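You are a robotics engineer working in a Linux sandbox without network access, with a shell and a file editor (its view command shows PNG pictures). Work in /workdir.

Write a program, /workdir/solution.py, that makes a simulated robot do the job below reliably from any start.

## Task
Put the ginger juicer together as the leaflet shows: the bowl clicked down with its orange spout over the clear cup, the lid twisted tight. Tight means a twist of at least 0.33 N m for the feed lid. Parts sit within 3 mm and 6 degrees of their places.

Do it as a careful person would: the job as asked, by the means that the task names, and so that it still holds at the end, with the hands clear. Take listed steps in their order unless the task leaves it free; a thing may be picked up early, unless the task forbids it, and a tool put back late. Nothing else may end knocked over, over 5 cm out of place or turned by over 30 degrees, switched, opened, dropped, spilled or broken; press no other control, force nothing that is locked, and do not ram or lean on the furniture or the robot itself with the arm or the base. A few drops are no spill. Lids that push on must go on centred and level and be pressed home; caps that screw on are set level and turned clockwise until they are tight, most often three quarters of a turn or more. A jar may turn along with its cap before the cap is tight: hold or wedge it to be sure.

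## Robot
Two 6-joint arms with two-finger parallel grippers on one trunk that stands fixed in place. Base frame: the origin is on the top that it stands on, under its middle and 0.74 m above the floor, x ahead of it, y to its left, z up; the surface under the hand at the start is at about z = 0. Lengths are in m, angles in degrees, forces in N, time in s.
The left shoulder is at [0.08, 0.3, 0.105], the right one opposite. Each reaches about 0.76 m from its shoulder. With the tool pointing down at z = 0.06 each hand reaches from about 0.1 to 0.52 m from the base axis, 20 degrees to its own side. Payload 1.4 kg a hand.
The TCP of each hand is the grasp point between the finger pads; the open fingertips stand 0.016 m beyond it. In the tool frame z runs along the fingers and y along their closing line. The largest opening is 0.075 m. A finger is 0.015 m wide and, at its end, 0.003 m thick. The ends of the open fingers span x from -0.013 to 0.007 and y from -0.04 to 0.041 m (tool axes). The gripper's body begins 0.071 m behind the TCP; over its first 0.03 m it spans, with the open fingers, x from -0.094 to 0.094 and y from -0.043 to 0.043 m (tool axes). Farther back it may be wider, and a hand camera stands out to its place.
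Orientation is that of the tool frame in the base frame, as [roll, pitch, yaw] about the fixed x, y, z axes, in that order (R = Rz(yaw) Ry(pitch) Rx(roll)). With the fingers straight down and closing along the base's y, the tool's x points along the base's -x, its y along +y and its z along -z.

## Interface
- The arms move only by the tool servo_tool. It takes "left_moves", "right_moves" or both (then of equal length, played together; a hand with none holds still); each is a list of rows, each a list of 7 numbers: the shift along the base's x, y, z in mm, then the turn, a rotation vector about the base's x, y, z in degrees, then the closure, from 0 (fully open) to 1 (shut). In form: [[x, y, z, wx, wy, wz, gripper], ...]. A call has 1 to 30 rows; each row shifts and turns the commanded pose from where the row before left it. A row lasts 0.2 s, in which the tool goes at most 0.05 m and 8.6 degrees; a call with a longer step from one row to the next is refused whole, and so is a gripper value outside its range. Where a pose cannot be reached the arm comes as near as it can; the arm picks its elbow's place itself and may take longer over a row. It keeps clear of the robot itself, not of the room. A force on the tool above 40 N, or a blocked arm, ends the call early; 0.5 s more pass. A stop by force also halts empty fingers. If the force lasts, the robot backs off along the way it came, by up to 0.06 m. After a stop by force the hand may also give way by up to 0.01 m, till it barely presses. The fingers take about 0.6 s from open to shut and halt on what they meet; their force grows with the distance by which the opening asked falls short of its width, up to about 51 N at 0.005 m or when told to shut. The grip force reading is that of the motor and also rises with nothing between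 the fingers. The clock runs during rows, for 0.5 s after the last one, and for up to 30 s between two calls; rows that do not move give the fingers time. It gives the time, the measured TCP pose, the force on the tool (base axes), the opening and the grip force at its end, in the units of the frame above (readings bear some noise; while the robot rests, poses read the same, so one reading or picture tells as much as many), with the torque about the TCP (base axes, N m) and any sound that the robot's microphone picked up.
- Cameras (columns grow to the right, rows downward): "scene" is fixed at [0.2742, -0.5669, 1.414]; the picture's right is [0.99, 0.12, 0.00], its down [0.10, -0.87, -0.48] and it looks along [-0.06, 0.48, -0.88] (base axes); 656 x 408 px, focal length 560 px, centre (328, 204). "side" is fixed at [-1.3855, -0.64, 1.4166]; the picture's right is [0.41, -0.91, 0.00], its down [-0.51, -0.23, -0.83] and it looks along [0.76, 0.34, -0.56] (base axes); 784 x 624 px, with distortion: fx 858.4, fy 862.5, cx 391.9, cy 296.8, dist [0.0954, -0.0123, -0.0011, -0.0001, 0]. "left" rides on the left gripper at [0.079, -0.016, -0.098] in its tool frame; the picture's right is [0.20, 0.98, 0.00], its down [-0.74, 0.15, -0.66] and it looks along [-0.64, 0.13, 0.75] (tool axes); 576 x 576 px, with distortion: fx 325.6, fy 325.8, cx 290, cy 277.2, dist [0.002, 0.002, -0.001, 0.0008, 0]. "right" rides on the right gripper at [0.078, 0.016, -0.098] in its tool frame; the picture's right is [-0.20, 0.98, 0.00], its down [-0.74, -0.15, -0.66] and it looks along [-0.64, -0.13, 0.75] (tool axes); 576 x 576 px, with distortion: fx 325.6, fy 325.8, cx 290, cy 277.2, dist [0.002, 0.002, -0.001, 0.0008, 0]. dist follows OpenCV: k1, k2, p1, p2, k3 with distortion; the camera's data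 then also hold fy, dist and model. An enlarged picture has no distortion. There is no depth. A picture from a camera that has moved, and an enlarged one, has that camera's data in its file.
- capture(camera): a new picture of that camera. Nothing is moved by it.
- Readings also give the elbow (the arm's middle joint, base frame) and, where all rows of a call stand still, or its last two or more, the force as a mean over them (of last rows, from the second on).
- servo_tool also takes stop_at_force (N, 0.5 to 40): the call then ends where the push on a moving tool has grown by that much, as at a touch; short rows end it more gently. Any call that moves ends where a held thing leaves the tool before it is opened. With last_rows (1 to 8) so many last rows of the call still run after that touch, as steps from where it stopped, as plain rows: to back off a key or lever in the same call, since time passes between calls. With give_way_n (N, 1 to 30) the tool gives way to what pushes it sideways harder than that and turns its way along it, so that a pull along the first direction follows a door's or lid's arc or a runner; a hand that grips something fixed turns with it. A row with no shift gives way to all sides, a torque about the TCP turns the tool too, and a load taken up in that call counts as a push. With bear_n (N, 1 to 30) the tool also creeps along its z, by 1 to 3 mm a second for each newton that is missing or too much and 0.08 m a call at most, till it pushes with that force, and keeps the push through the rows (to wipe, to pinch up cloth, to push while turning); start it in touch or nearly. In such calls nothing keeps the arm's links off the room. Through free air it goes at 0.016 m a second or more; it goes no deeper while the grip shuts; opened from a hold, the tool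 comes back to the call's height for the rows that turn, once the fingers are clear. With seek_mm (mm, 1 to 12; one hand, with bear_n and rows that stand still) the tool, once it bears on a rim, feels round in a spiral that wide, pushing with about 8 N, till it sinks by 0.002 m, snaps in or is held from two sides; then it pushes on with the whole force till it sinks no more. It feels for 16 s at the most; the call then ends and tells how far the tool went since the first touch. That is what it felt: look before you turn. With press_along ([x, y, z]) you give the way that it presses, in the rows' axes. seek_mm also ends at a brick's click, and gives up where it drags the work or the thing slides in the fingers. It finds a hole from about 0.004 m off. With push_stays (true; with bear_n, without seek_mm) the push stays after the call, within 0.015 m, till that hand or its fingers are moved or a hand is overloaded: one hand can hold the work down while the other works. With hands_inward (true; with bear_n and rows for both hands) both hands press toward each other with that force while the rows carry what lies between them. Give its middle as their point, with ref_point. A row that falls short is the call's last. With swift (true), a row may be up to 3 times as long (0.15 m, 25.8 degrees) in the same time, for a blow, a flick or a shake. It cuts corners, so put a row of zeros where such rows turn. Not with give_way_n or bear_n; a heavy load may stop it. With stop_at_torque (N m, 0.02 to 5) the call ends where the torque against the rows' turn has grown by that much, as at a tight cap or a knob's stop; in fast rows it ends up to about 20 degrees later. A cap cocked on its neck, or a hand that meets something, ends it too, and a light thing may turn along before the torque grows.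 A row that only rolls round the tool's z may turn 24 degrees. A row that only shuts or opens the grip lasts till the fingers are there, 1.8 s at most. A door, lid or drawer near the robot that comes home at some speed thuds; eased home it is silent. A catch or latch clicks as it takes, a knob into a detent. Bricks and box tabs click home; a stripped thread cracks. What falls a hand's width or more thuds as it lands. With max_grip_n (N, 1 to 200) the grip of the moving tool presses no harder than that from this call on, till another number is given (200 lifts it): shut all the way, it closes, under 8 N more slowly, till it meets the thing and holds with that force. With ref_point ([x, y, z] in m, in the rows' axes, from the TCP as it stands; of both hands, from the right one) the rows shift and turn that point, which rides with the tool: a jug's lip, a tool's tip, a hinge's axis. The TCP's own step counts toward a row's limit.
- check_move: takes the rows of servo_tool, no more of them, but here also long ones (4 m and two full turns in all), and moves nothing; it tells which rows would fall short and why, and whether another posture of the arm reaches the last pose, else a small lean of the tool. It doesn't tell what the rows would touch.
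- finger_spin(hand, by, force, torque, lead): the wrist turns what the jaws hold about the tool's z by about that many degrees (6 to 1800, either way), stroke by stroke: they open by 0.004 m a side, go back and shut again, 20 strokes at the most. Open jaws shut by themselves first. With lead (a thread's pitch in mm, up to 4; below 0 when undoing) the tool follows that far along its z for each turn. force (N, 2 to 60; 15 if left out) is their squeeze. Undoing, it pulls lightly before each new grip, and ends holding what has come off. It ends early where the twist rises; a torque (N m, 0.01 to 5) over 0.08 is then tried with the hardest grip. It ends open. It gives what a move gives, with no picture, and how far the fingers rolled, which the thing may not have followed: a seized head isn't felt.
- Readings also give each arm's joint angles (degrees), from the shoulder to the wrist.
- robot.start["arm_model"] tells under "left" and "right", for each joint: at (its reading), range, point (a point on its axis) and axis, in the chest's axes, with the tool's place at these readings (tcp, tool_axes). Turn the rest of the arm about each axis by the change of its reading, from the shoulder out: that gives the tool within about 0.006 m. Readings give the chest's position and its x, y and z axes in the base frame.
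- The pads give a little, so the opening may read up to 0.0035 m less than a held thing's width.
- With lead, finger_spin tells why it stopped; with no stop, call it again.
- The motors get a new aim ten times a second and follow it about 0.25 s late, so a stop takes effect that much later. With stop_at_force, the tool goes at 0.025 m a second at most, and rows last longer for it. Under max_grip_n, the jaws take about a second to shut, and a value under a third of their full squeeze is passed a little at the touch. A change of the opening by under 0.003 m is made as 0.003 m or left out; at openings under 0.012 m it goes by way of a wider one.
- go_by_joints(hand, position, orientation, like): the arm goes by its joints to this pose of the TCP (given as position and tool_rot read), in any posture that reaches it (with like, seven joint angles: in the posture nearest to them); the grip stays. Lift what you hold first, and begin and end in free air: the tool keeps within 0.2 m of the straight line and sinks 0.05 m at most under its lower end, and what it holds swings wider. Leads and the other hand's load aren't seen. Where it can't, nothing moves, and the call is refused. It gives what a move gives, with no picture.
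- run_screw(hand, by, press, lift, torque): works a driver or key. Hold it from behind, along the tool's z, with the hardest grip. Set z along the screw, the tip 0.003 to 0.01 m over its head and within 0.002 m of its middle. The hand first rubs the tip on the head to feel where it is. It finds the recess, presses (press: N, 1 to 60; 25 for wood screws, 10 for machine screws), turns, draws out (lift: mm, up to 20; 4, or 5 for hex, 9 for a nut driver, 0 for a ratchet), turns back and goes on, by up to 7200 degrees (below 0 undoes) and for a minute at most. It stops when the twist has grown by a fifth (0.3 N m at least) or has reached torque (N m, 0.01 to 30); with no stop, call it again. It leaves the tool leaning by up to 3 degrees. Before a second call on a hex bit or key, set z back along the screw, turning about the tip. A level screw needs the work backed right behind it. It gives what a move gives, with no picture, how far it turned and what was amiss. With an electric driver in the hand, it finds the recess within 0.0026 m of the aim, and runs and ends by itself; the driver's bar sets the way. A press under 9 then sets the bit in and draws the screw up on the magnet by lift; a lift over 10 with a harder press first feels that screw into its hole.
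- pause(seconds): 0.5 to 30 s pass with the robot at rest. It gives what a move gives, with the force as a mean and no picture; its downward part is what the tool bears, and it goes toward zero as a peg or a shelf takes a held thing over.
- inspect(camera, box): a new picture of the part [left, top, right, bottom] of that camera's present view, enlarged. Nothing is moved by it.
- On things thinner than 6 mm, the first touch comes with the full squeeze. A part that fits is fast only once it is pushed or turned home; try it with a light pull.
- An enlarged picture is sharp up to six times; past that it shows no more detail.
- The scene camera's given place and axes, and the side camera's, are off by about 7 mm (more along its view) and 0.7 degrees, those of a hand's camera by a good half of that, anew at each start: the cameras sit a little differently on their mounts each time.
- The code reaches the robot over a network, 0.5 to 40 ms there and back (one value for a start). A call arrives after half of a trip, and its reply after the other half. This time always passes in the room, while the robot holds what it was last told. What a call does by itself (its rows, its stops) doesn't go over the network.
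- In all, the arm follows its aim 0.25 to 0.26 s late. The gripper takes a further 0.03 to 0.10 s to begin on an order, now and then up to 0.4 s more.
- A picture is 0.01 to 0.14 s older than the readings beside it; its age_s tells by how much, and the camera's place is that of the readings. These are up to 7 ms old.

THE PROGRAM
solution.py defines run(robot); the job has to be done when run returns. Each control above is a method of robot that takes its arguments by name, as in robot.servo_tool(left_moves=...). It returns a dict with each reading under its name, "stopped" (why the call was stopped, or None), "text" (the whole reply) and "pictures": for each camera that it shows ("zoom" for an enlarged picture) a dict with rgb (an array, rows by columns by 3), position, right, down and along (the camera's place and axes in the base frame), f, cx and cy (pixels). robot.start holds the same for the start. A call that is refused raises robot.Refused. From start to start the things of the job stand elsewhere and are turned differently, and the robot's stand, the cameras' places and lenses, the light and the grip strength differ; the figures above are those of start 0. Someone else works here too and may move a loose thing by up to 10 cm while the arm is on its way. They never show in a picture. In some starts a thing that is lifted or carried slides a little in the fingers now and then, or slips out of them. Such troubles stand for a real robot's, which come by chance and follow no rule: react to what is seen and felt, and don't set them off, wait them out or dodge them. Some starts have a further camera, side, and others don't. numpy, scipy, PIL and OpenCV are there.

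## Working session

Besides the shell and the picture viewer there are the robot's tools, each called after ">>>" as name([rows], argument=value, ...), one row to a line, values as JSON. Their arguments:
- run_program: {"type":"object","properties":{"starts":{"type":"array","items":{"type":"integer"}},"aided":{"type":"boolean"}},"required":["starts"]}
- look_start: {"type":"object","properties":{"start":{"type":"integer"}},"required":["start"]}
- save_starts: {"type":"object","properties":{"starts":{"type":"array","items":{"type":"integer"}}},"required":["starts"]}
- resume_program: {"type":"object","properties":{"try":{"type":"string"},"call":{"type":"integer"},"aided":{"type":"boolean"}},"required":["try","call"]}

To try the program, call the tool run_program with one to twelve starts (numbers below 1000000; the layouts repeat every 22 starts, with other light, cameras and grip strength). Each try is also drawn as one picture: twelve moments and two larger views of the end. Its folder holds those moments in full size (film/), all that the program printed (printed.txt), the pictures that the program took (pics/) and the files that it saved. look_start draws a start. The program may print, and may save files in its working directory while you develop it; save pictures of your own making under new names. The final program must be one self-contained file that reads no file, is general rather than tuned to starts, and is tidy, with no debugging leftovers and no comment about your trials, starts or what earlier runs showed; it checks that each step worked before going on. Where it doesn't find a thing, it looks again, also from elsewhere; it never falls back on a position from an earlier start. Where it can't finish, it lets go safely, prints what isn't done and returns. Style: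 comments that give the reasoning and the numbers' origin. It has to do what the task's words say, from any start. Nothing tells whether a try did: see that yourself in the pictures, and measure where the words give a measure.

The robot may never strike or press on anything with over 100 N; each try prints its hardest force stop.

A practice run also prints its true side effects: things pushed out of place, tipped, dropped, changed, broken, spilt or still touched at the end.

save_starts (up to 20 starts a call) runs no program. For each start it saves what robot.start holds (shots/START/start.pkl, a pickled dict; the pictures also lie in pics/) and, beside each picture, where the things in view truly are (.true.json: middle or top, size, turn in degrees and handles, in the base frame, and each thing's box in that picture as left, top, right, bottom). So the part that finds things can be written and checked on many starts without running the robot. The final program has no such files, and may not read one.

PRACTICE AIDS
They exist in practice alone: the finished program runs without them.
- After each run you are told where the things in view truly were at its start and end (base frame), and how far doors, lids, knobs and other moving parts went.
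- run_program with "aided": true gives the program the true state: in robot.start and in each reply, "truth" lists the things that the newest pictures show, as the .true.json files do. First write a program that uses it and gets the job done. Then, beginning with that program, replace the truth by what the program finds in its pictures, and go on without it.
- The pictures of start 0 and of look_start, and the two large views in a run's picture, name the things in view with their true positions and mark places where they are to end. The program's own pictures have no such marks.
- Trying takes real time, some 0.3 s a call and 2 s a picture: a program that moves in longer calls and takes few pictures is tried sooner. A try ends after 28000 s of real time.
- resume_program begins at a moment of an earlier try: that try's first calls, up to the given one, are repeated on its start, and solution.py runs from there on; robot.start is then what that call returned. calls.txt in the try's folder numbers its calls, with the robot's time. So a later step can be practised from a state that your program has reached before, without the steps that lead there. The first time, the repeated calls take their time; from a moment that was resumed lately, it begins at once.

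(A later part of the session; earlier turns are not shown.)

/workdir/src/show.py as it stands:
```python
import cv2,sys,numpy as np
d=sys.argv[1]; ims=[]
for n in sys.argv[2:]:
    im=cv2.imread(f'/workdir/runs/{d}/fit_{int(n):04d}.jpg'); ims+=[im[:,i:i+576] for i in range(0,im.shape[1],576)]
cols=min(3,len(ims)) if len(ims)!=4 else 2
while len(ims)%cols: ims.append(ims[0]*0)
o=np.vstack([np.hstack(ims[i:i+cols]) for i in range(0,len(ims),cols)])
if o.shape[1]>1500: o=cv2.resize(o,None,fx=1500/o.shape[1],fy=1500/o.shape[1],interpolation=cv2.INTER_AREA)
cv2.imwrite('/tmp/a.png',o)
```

```bash
cd /workdir/runs/038_start76; grep -n "\[4[3-7][0-9]\]" dbg.txt | cut -c1-220; ls film pics | head -30; cd ../../src; python3 show.py 038_start76 447 452 459
```

```text
123:  [432] sits auger (0.3,0.2,124.4) lean(0.2,0.2) yaw 85.0 sup 0.61/1.8 moved 0.5mm 0.3d base:0.62/0.9 bowl:0.55/1.2 cage:0.59/1.5 | true[432] (0,0,124..206) tilt 0 yaw 2
124:  [432] sits auger (0.3,0.3,124.4) lean(0.2,0.1) yaw 85.1 sup 0.60/1.8 moved 2.1mm 0.4d base:0.62/0.9 bowl:0.55/1.2 cage:0.59/1.5 | true[432] (0,0,124..206) tilt 0 yaw 2
128:  [441] look_again lid (126.9,-336.6,0.6) lean(-0.2,0.1) yaw 90.6 sup 0.82/0.9 moved 0.5mm 0.2d  | true[441] (127,-336,0..100) tilt 0 yaw -12
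129:  [447] reach lid (128.0,-338.8,1.8) lean(-0.4,0.7) yaw 90.6 sup 0.66/0.7 moved 3.0mm 0.8d  | true[447] (127,-336,0..100) tilt 0 yaw -12
130:  [452] watch lid (125.3,-338.9,118.5) lean(-0.3,0.2) yaw 91.0 sup 0.66/0.7 moved 0.6mm 0.3d  | true[452] (125,-335,116..217) tilt 0 yaw -11
132:  [459] watch lid (103.0,-338.6,107.5) lean(0.7,0.1) yaw 90.6 sup 0.64/0.7 moved 9.2mm 0.5d  | true[459] (104,-337,104..207) tilt 1 yaw -13
133:  [459] watch lid (103.0,-338.6,107.5) lean(0.8,0.1) yaw 90.6 sup 0.64/0.7 moved 2.0mm 2.4d  | true[459] (104,-337,104..207) tilt 1 yaw -13
135:  [470] look_again lid (106.8,-338.0,0.7) lean(-0.2,0.1) yaw 90.7 sup 0.84/1.0 moved 2.2mm 0.2d  | true[470] (107,-337,0..100) tilt 0 yaw -13
136:  [476] reach lid (107.8,-342.4,1.7) lean(-0.5,0.7) yaw 90.7 sup 0.66/0.6 moved 4.8mm 0.9d  | true[476] (107,-337,0..100) tilt 0 yaw -13
film:
00_0s.png
01_43s.png
02_88s.png
03_134s.png
04_221s.png
05_320s.png
06_452s.png
07_624s.png
08_859s.png
09_1007s.png
10_1178s.png
11_1327s.png

pics:
000_left.json
000_left.png
000_right.json
000_right.png
000_scene.json
000_scene.png
000_side.json
000_side.png
014_left.json
014_left.png
018_left.json
018_left.png
022_left.json
022_left.png
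026_left.json
```

View /tmp/a.png

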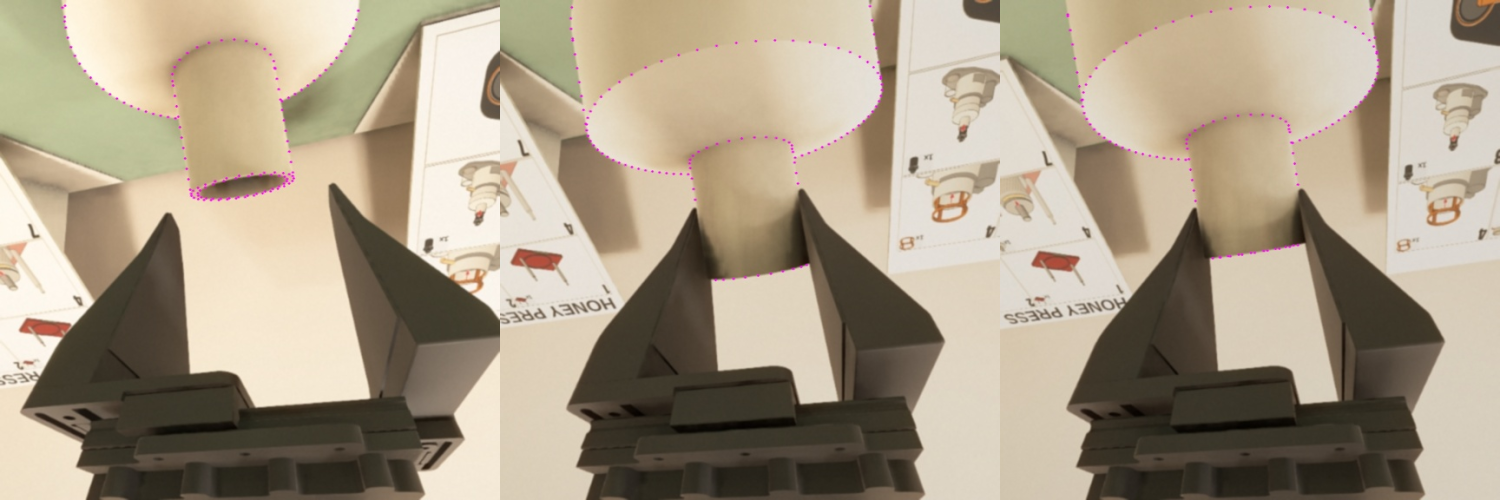

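```bash
cd /workdir/runs; for d in 036_* 037_* 038_*; do grep " watch " $d/dbg.txt | awk -v d=$d '{for(i=1;i<=NF;i++) if($i=="moved"){m=$(i+1)+0; a=$(i+2)+0; s=$(i-1)}; if($1!=last && (m>4.5||a>5)) print d,$1,$3,$4,s,m,a; last=$1}'; done | head -70; grep "sits lid" 038_start76/dbg.txt | cut -c1-200
```

```text
036_start48 [100] juice cup 0.41/0.8 5.2 0.3
036_start48 [123] juice cup 0.37/0.6 5.4 2.8
036_start48 [208] pulp cup 0.53/0.8 5.6 1.1
036_start48 [425] strainer (-152.4,-280.1,121.8) 0.69/0.9 5.3 0.9
036_start48 [475] auger (142.7,-49.8,127.6) 0.59/0.8 5.1 0.9
036_start61 [415] cage (-169.5,304.6,120.8) 0.54/0.7 5.3 2.4
036_start61 [563] lid (-5.2,3.6,213.3) 0.44/0.7 6.4 0.4
036_start62 [181] bowl (106.0,226.1,123.1) 0.46/0.7 5.3 5.5
036_start66 [182] bowl (106.4,207.4,120.0) 0.45/0.8 4.8 3.9
036_start66 [426] auger (3.7,-2.5,218.4) 0.59/0.8 4.6 1
037_start67 [90] juice cup 0.36/0.6 4.7 5.5
037_start67 [96] juice cup 0.41/0.8 8.3 5.4
037_start67 [140] pulp cup 0.84/0.5 10.4 3.3
037_start67 [184] bowl (155.7,298.2,114.2) 0.45/0.7 9.4 5.6
037_start67 [330] strainer (-122.1,-230.3,128.5) 0.83/0.8 4.7 1.1
037_start68 [181] bowl (103.3,213.1,119.7) 0.39/0.7 7.5 6.7
037_start69 [187] bowl (88.1,252.1,117.0) 0.41/0.7 7 1.1
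037_start71 [184] bowl (61.1,234.5,117.5) 0.33/0.6 5.2 4.5
037_start71 [241] cage (-208.9,213.8,126.4) 0.71/0.5 4.9 0.9
037_start73 [103] juice cup 0.37/1.3 2.1 5.1
037_start73 [281] bowl (89.4,339.2,119.6) 0.44/0.8 5.1 3.1
037_start73 [288] bowl (0.6,-1.4,169.8) 0.33/0.8 0.8 5.5
037_start73 [342] cage (-201.3,57.8,120.4) 0.65/0.9 6.9 2.7
037_start73 [505] lid (-2.6,2.3,216.1) 0.44/0.7 5.3 0.8
037_start74 [183] bowl (104.2,223.0,119.5) 0.38/0.7 5.7 4
037_start75 [188] bowl (96.2,237.4,117.9) 0.36/0.7 5.5 1.7
037_start75 [252] cage (-79.9,272.5,116.7) 0.66/0.7 6.3 3.2
038_start76 [250] bowl (114.7,251.5,120.2) 0.39/0.7 5.3 4
038_start76 [414] auger (-3.8,1.7,170.4) 0.81/1.4 4.7 1.2
038_start76 [459] lid (103.0,-338.6,107.5) 0.64/0.7 9.2 0.5
038_start77 [92] juice cup 0.26/0.7 3 5.4
038_start77 [188] bowl (97.2,217.6,118.8) 0.41/0.8 7.5 5.4
038_start78 [199] bowl (83.5,260.0,123.0) 0.44/0.7 6 1.6
038_start79 [136] pulp cup 0.47/0.8 8.1 4.8
038_start79 [243] cage (-204.7,104.8,117.6) 0.66/0.6 4.6 1.6
038_start80 [103] juice cup 0.32/0.8 5.5 5.5
038_start80 [173] pulp cup 0.40/0.7 4.9 0.8
038_start80 [218] bowl (105.6,224.3,118.5) 0.41/0.7 5.8 4.4
038_start80 [280] cage (-71.3,296.2,119.3) 0.46/0.9 5.2 3.1
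038_start80 [324] strainer (-106.1,-286.0,129.4) 0.66/0.9 5.7 0.6
038_start81 [141] pulp cup 0.28/0.8 8.1 7.2
038_start81 [191] bowl (101.8,239.5,117.7) 0.47/0.8 4.9 4.3
038_start81 [307] strainer (-122.4,-244.5,117.4) 0.64/0.8 6.2 2.4
038_start81 [364] auger (135.2,-70.3,119.3) 0.57/0.8 5.1 1.2
  [503] sits lid (-0.2,0.2,175.4) lean(-0.2,-0.1) yaw 130.0 sup 0.61/1.6 moved 0.5mm 0.3d base:0.52/0.3 bowl:0.26/0.8 cage:0.41/0.9 | true[503] (0,0,175..275) tilt 0 yaw 26
  [503] sits lid (-0.3,0.3,175.4) lean(-0.2,-0.1) yaw 130.0 sup 0.61/1.6 moved 7.0mm 0.2d base:0.52/0.3 bowl:0.26/0.8 cage:0.41/0.9 | true[503] (0,0,175..275) tilt 0 yaw 26
  [551] sits lid (-3.6,1.5,174.0) lean(-0.9,-0.5) yaw 0.0 sup 0.35/1.5 moved 4.6mm 1.1d base:0.63/0.2 bowl:0.28/0.9 cage:0.42/0.9 | true[551] (0,0,171..271) tilt 0 yaw -64
  [551] sits lid (-5.2,2.4,174.4) lean(-0.6,-0.8) yaw 118.0 sup 0.37/1.5 moved 1.4mm 0.6d base:0.63/0.2 bowl:0.27/0.9 cage:0.42/0.9 | true[551] (0,0,171..271) tilt 0 yaw -64
  [571] sits lid (-0.2,-0.1,171.4) lean(-0.2,-0.0) yaw 0.0 sup 0.55/1.5 moved 0.2mm 0.2d base:0.61/0.2 bowl:0.25/0.8 cage:0.44/1.0 | true[571] (0,0,171..271) tilt 0 yaw -64
  [571] sits lid (-0.3,-0.0,171.4) lean(-0.2,-0.0) yaw -0.7 sup 0.55/1.5 moved 2.8mm 0.6d base:0.60/0.2 bowl:0.25/0.8 cage:0.44/1.0 | true[571] (0,0,171..271) tilt 0 yaw -64
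```

```bash
cd /workdir/src; python3 show.py 038_start76 551 571; grep TWIST ../runs/038_start76/dbg.txt | tail -12 | cut -c1-80
```

```text
TWIST 80 read 1 z 0.0 M 0.44 0.24 [7.4 2.4 7.3]
TWIST 82 read 2 z -0.1 M 0.45 0.25 [7.4 1.9 4.9]
TWIST 84 read 3 z -0.2 M 0.50 0.30 [7.  2.  5.5]
TWIST 85 read 5 z -0.3 M 0.46 0.26 [6.7 0.7 6.7]
TWIST 86 read 6 z -0.0 M 0.51 0.31 [8.2 2.4 6.2]
TWIST 88 read 8 z -0.1 M 0.54 0.34 [7.2 2.4 6.9]
TWIST 89 read 9 z -0.1 M 0.51 0.30 [7.5 2.4 5.3]
TWIST 91 read 11 z -0.3 M 0.50 0.30 [6.8 2.6 5. ]
TWIST 92 read 12 z -0.6 M 0.52 0.32 [6.9 2.6 4.9]
TWIST 94 read 12 z -0.5 M 1.11 0.91 [8.6 1.1 5.6]
TWIST 95 read 0 z -0.7 M 0.84 0.64 [8.  1.  5.6]
TWIST 97 read 1 z -0.7 M 1.14 0.94 [8.3 2.  6.8]
```

View /tmp/a.png

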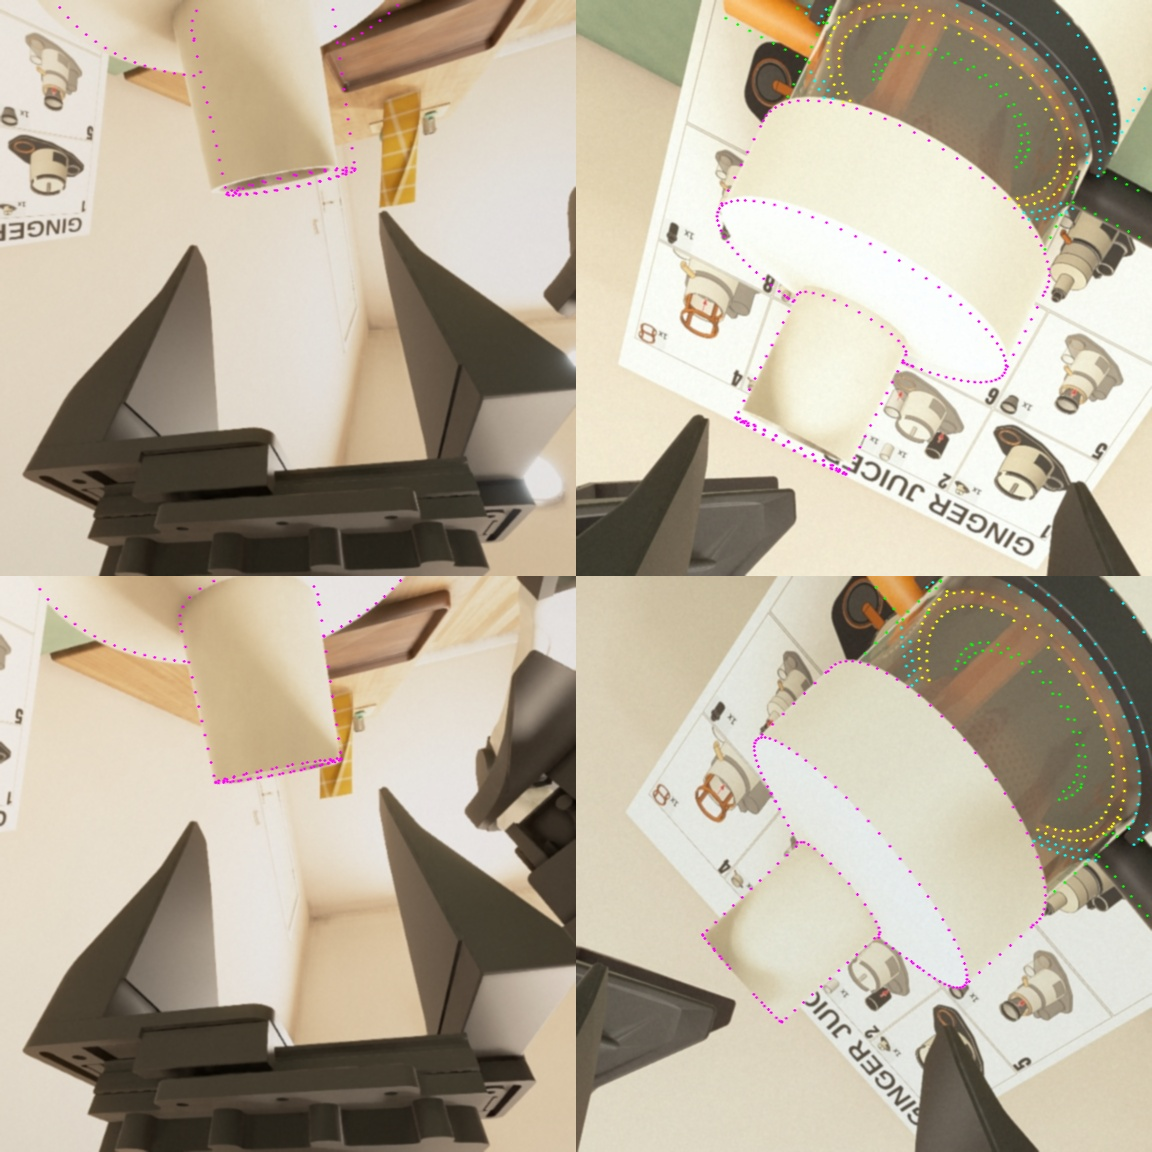

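```bash
cd /workdir/runs; grep -n "slipped\|thud" 037_start73/dbg.txt 036_start66/dbg.txt | cut -c1-200; grep -n "thud" -B14 037_start73/log.txt | grep "^[0-9]*.\(---\|left_pos\|heard\|stopped\|left_width\|.*leav\|.*left the\)" | cut -c1-200; grep -n "slipped" -B4 -A3 036_start66/dbg.txt | cut -c1-220;  grep -n "slipped" -B6 -A3 037_start73/dbg.txt | cut -c1-220; df -h /workdir | tail -1; du -sh /workdir/runs
```

```text
037_start73/dbg.txt:69:  [249] heard: thud
3761-left_width: 0.0
3772:heard: thud
/dev/vda        252G  6.7G   75G   9% /
5.1G	/workdir/runs
```

```bash
cd /workdir/runs; awk '/^--- 245 /,/^--- 253 /' 037_start73/log.txt | grep -v "^right_\|head pan\|joints allow" | cut -c1-220; sed -n 60,78p 037_start73/dbg.txt | cut -c1-220; cat 036_start66/printed.txt | head; grep -n "stopped" 036_start66/log.txt | head
```

```text
--- 245 servo_tool left_moves=9 max_grip_n=50 by call<play<play<shut
time: 548.7
left_position: [0.3579, 0.3534, 0.0486]
left_tool_rot: [174.7, 25.7, -127.5]
left_wrist_force: [1.8, -1.8, 3.0]
left_mean force: [0.89, -0.6, 3.39]
left_moment: [0.18, 0.09, -0.04]
left_width: 0.0029
left_finger_force: 50.2
left_joint angles: [-3.7, 3.2, 0.0, 119.0, 44.4, 112.7, 47.3]
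=== play left from [ -3.62   4.21 118.76  44.13 113.2   47.88] via 16: [ -3.7   1.   98.5  66.3 112.6  47.5] [ -3.7   1.1  96.6  68.1 112.6  47.5] [ -3.7   1.3  94.6  69.9 112.6  47.5] [ -3.7   1.5  92.5  71.7 112.6  47.
--- 246 servo_tool left_moves=20 max_grip_n=50 by call<play<play<glide
time: 553.4
left_position: [0.3537, 0.3535, 0.1649]
left_tool_rot: [174.1, 25.2, -127.8]
left_wrist_force: [-5.8, 0.6, -6.4]
left_mean force: [-6.05, 0.2, -6.25]
left_moment: [0.08, 0.0, 0.02]
left_width: 0.0029
left_finger_force: 50.0
left_joint angles: [-3.7, 0.6, 0.0, 94.8, 71.7, 112.6, 47.2]
=== MISS left bowl [-0.06 -0.24  0.69  0.25 -0.04 -0.11] mm [-3.78  0.18 -2.54] lead [-0.41 -0.52 -1.47 -0.77 -0.91 -0.55  0.27  0.96  0.1   0.7   0.7   0.46]
--- 247 pause seconds=0.5 by call<settle<pictures<watch
time: 554.6
left_position: [0.3538, 0.3535, 0.165]
left_tool_rot: [174.1, 25.2, -127.8]
left_wrist_force: [-6.2, 0.0, -5.6]
left_mean force: [-5.91, 0.05, -6.46]
left_moment: [0.08, 0.02, 0.03]
left_width: 0.0029
left_finger_force: 49.6
left_joint angles: [-3.7, 0.6, 0.0, 94.8, 71.7, 112.6, 47.2]
--- 248 capture camera=left by call<picture<pictures<watch
=== play left from [ -3.75   1.49  92.54  71.67 112.61  47.48] via 4: [ -4.1   1.4  93.   72.1 111.4  46.8] [-16.2  13.3  60.7  81.9  80.7 -22. ] [-16.2  13.3  62.2  80.6  80.6 -22. ] [-22.4  19.2  71.7  68.5  72.7 -38.1
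--- 249 servo_tool left_moves=23 max_grip_n=50 by call<play<play<glide
time: 561.2
left_position: [0.438, 0.4308, 0.1809]
left_tool_rot: [179.2, 26.3, 161.0]
left_wrist_force: [0.2, 0.8, 0.3]
left_moment: [0.04, 0.01, -0.04]
left_width: 0.0
left_finger_force: 37.6
left_joint angles: [-22.0, 17.9, 0.0, 71.7, 69.5, 73.7, -37.8]
heard: thud
stopped in row 23 (left hand): the held thing left the tool; the commanded pose is now the measured one
--- 250 go_by_joints hand=left position=[0.438, 0.4308, 0.1809] orientation=[179.2, 26.3, 161.0] like=[-22.0, 17.9, 0.0, 71.7, 69.5, 73.7, -37.8] by call<take_stock<play<play
time: 562.1
left_position: [0.438, 0.4306, 0.181]
left_tool_rot: [179.1, 26.3, 161.0]
left_wrist_force: [-0.3, -0.8, -0.6]
left_moment: [-0.01, 0.01, -0.01]
left_width: 0.0
left_finger_force: 37.3
left_joint angles: [-22.0, 17.8, 0.0, 71.7, 69.5, 73.8, -37.8]
=== play left from [-22.06  17.93  71.52  69.61  73.71 -37.84] via 2: [-22.1  17.7  70.7  69.2  73.3 -37.6] [-22.1  17.7  70.7  69.2  73.3 -37.6]
--- 251 servo_tool left_moves=6 max_grip_n=50 by call<play<play<glide
time: 564.0
left_position: [0.4398, 0.4309, 0.1837]
left_tool_rot: [178.7, 26.7, 160.7]
left_wrist_force: [-5.1, -2.9, -5.3]
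left_mean force: [-4.73, -2.37, -4.9]
left_moment: [0.04, 0.0, 0.0]
left_width: 0.0
left_finger_force: 36.9
left_joint angles: [-21.9, 17.9, 0.0, 71.0, 69.5, 73.7, -37.8]
=== MISS left bowl [ 0.05  0.05 -0.58  0.01 -0.02 -0.07] mm [1.75 0.21 2.86] lead [-0.41 -0.52 -1.47 -0.77 -0.91 -0.55  0.27  0.96  0.1   0.7   0.7   0.46]
=== play left from [-22.07  17.74  70.68  69.18  73.29 -37.63] via 0: 
--- 252 servo_tool left_moves=6 max_grip_n=50 by call<play<play<open_to
time: 566.2
left_position: [0.4398, 0.4312, 0.1839]
left_tool_rot: [178.7, 26.8, 160.7]
left_wrist_force: [-2.9, -1.9, -4.3]
left_mean force: [-4.04, -1.98, -4.17]
left_moment: [0.04, -0.02, 0.01]
left_width: 0.0319
left_finger_force: 0.1
left_joint angles: [-22.0, 17.9, 0.0, 71.0, 69.5, 73.7, -37.8]
=== play left from [-22.07  17.74  70.68  69.18  73.29 -37.63] via 2: [-22.4  17.3  71.2  68.7  74.4 -37.4] [-48.9   5.2  74.9  59.7  89.8  -1.5]
--- 253 servo_tool left_moves=13 max_grip_n=50 by call<play<play<glide
  [229] sits pulp cup (1.3,108.6,11.6) lean(-0.1,-0.3) yaw 119.9 sup 0.50/1.8 moved 2.1mm 0.3d base:0.66/1.2 | true[229] (0,108,12..92) tilt 0 yaw -55
SITS pulp cup 1.166904950815269 -0.43598737234723517 0.3528223140124021 0.4953838328843624
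== checkpoint set the pulp cup in its place cpu 292: call 229
PLAN bowl left 30 [0.44 0.38]
  [237] look_again bowl (77.1,278.5,-0.5) lean(-0.0,-0.1) yaw -172.3 sup 0.52/1.0 moved 1.4mm 0.3d  | true[237] (78,277,0..66) tilt 0 yaw -171
  [243] reach bowl (76.4,278.3,-0.1) lean(-0.0,-0.0) yaw -172.5 sup 0.59/0.8 moved 0.7mm 0.1d  | true[243] (78,277,0..66) tilt 0 yaw -171
  [248] watch bowl (74.3,281.1,117.7) lean(-1.9,1.1) yaw -173.7 sup 0.44/0.7 moved 4.1mm 3.2d  | true[248] (74,280,113..189) tilt 2 yaw -170
  [248] watch bowl (74.2,281.4,117.6) lean(-1.9,1.1) yaw -171.6 sup 0.48/0.7 moved 2.4mm 3.0d  | true[248] (74,280,113..189) tilt 2 yaw -170
  [249] STOPPED stopped in row 23 (left hand): the held thing left the tool; the commanded pose is now the measured one
  [249] heard: thud
Trying to set the bowl in its place: the left arm was stopped: stopped in row 23 (left hand): the held thing left the tool; the commanded pose is now the measured one.
  [263] find bowl in 3 views: (87.0,335.5,-0.7) lean(-0.0,0.0) yaw 119.9 | true[263] (86,335,0..66) tilt 0 yaw 120
PLAN bowl left 30 None
  [270] look_again bowl (85.9,335.2,-0.3) lean(-0.0,-0.0) yaw 122.4 sup 0.45/1.0 moved 1.2mm 2.4d  | true[270] (86,335,0..66) tilt 0 yaw 120
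  [276] reach bowl (85.5,334.8,0.6) lean(-0.1,-0.1) yaw 120.6 sup 0.54/0.8 moved 0.8mm 1.7d  | true[276] (86,335,0..66) tilt 0 yaw 120
  [281] watch bowl (89.4,339.2,119.6) lean(0.7,-1.0) yaw 123.5 sup 0.44/0.8 moved 5.1mm 3.1d  | true[281] (89,336,118..187) tilt 1 yaw 116
  [281] watch bowl (89.8,339.4,119.5) lean(0.5,-1.0) yaw 117.8 sup 0.45/0.8 moved 1.4mm 3.2d  | true[281] (89,336,118..187) tilt 1 yaw 116
  [288] watch bowl (0.6,-1.4,169.8) lean(0.2,0.4) yaw -5.3 sup 0.33/0.8 moved 0.8mm 5.5d  | true[288] (0,1,169..236) tilt 0 yaw -7
  [293] watch bowl (-1.0,0.8,151.6) lean(0.5,-1.1) yaw -1.1 sup 0.43/1.6 moved 2.3mm 1.3d base:0.64/0.8 | true[293] (0,1,149..220) tilt 1 yaw -2
[334]   [334] STOPPED stopped in row 9 (left hand): the held thing left the tool; the commanded pose is now the measured one
[335] Trying to set the auger in its place: the left arm was stopped: stopped in row 9 (left hand): the held thing left the tool; the commanded pose is now the measured one.
[501] Trying to twist the lid tight: no free way for the left arm.
[501] Trying to twist the lid tight: no free way for the left arm.
[590] The juicer is put together.
5191:stopped in row 9 (left hand): the held thing left the tool; the commanded pose is now the measured one
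```

```bash
cd /workdir/src; grep -n "tubes\|STAND\|room_for\|headroom\|on_table\|standing\|candidates(" p*.py | cut -c1-190
```

```text
p1_geometry.py:91:def standing(T):
p1_geometry.py:96:def on_table(T):
p2_shapes.py:142:# For keeping clear, each thing is a set of upright tubes: x, y, inner and outer radius, z from, z to.
p2_shapes.py:143:BULK = {name: np.array(tubes, float) * MM for name, tubes in {
p4_arm.py:175:STAND = np.array([(60, 300, 0, 48, 0, 130), (60, -300, 0, 48, 0, 130), (0, 0, 0, 52, 0, 90),
p4_arm.py:191:        self.tubes = self.bulk_of(poses)
p4_arm.py:202:        return np.vstack([STAND] + [np.c_[carry(T, tubes[:, :3] * [1, 1, 0])[:, :2], tubes[:, 2:4], tubes[:, 4:] + T[2, 3]]
p4_arm.py:203:                                    for tubes, T in groups])
p4_arm.py:213:    def distance(points, tubes):
p4_arm.py:214:        across = np.hypot(points[..., None, 0] - tubes[:, 0], points[..., None, 1] - tubes[:, 1])
p4_arm.py:215:        across = np.maximum(across - tubes[:, 3], np.where(tubes[:, 2] > 0, tubes[:, 2] - across, -1))
p4_arm.py:216:        along = np.maximum(points[..., None, 2] - tubes[:, 5], tubes[:, 4] - points[..., None, 2])
p4_arm.py:248:            gap[:, upper:] = np.minimum(gap[:, upper:], np.minimum(self.distance(rest, self.tubes), height))
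p5_scene.py:22:def candidates(views, name, area, count, heights=(0,), yaws=(0,), blur=3 * MM, free=None):
p5_scene.py:57:def room_for(name, places, poses):
p5_scene.py:59:    tubes = Room.bulk_of(poses)
p5_scene.py:60:    tubes[:, 2] *= tubes[:, 2] > 0.1  # nothing is to stand within a hollow thing
p5_scene.py:61:    return Room.distance(places + 10 * MM * UP, tubes) - BULK[name][:, 3].max()
p5_scene.py:67:        return name == "leaflet" or room_for(name, places, known) > -12 * MM
p5_scene.py:73:            for pose in candidates(blanked, shape, area, 12 if name == "juice cup" else 5, yaws=yaws, free=free)]
p5_scene.py:104:    for motor in candidates([view], "motor", area, 3, heights=np.arange(-30, 31, 15) * MM, blur=3 * MM):
p5_scene.py:125:    first = standing(sightings[0][0].camera @ sightings[0][1])
p6_plan.py:34:def headroom(part, pose, poses):
p6_plan.py:44:    heights = np.array([0, 0.4, 1]) * headroom(part, pose, poses)
p6_plan.py:86:    gaps = room_for(name, places, apart_from(name, poses))
p7_cell.py:123:        cells = cells[Room.distance(cells, STAND) > 30 * MM]
p8_job.py:35:        hidden = np.array([(np.minimum(room.distance(ray, room.tubes), room.distance_to_balls(ray, *room.others)) < 0)
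p8_job.py:49:        if name not in gone and on_table(self.poses[name]):
p8_job.py:50:            self.poses[name] = standing(result.poses[name])
p8_job.py:121:        self.travel(arm, arm.over(tool, headroom(part, pose, self.poses)))
p8_job.py:160:        lift = headroom(part, self.poses[part.name], self.poses)
p8_job.py:179:        self.travel(arm, arm.over(target @ inverse(arm.grip), headroom(part, target, self.poses)))
p8_job.py:189:        self.poses[part.name] = standing(self.poses[part.name])
p9_job.py:76:        heights = np.array([0, 0.5]) * headroom(part, target, self.poses)
```

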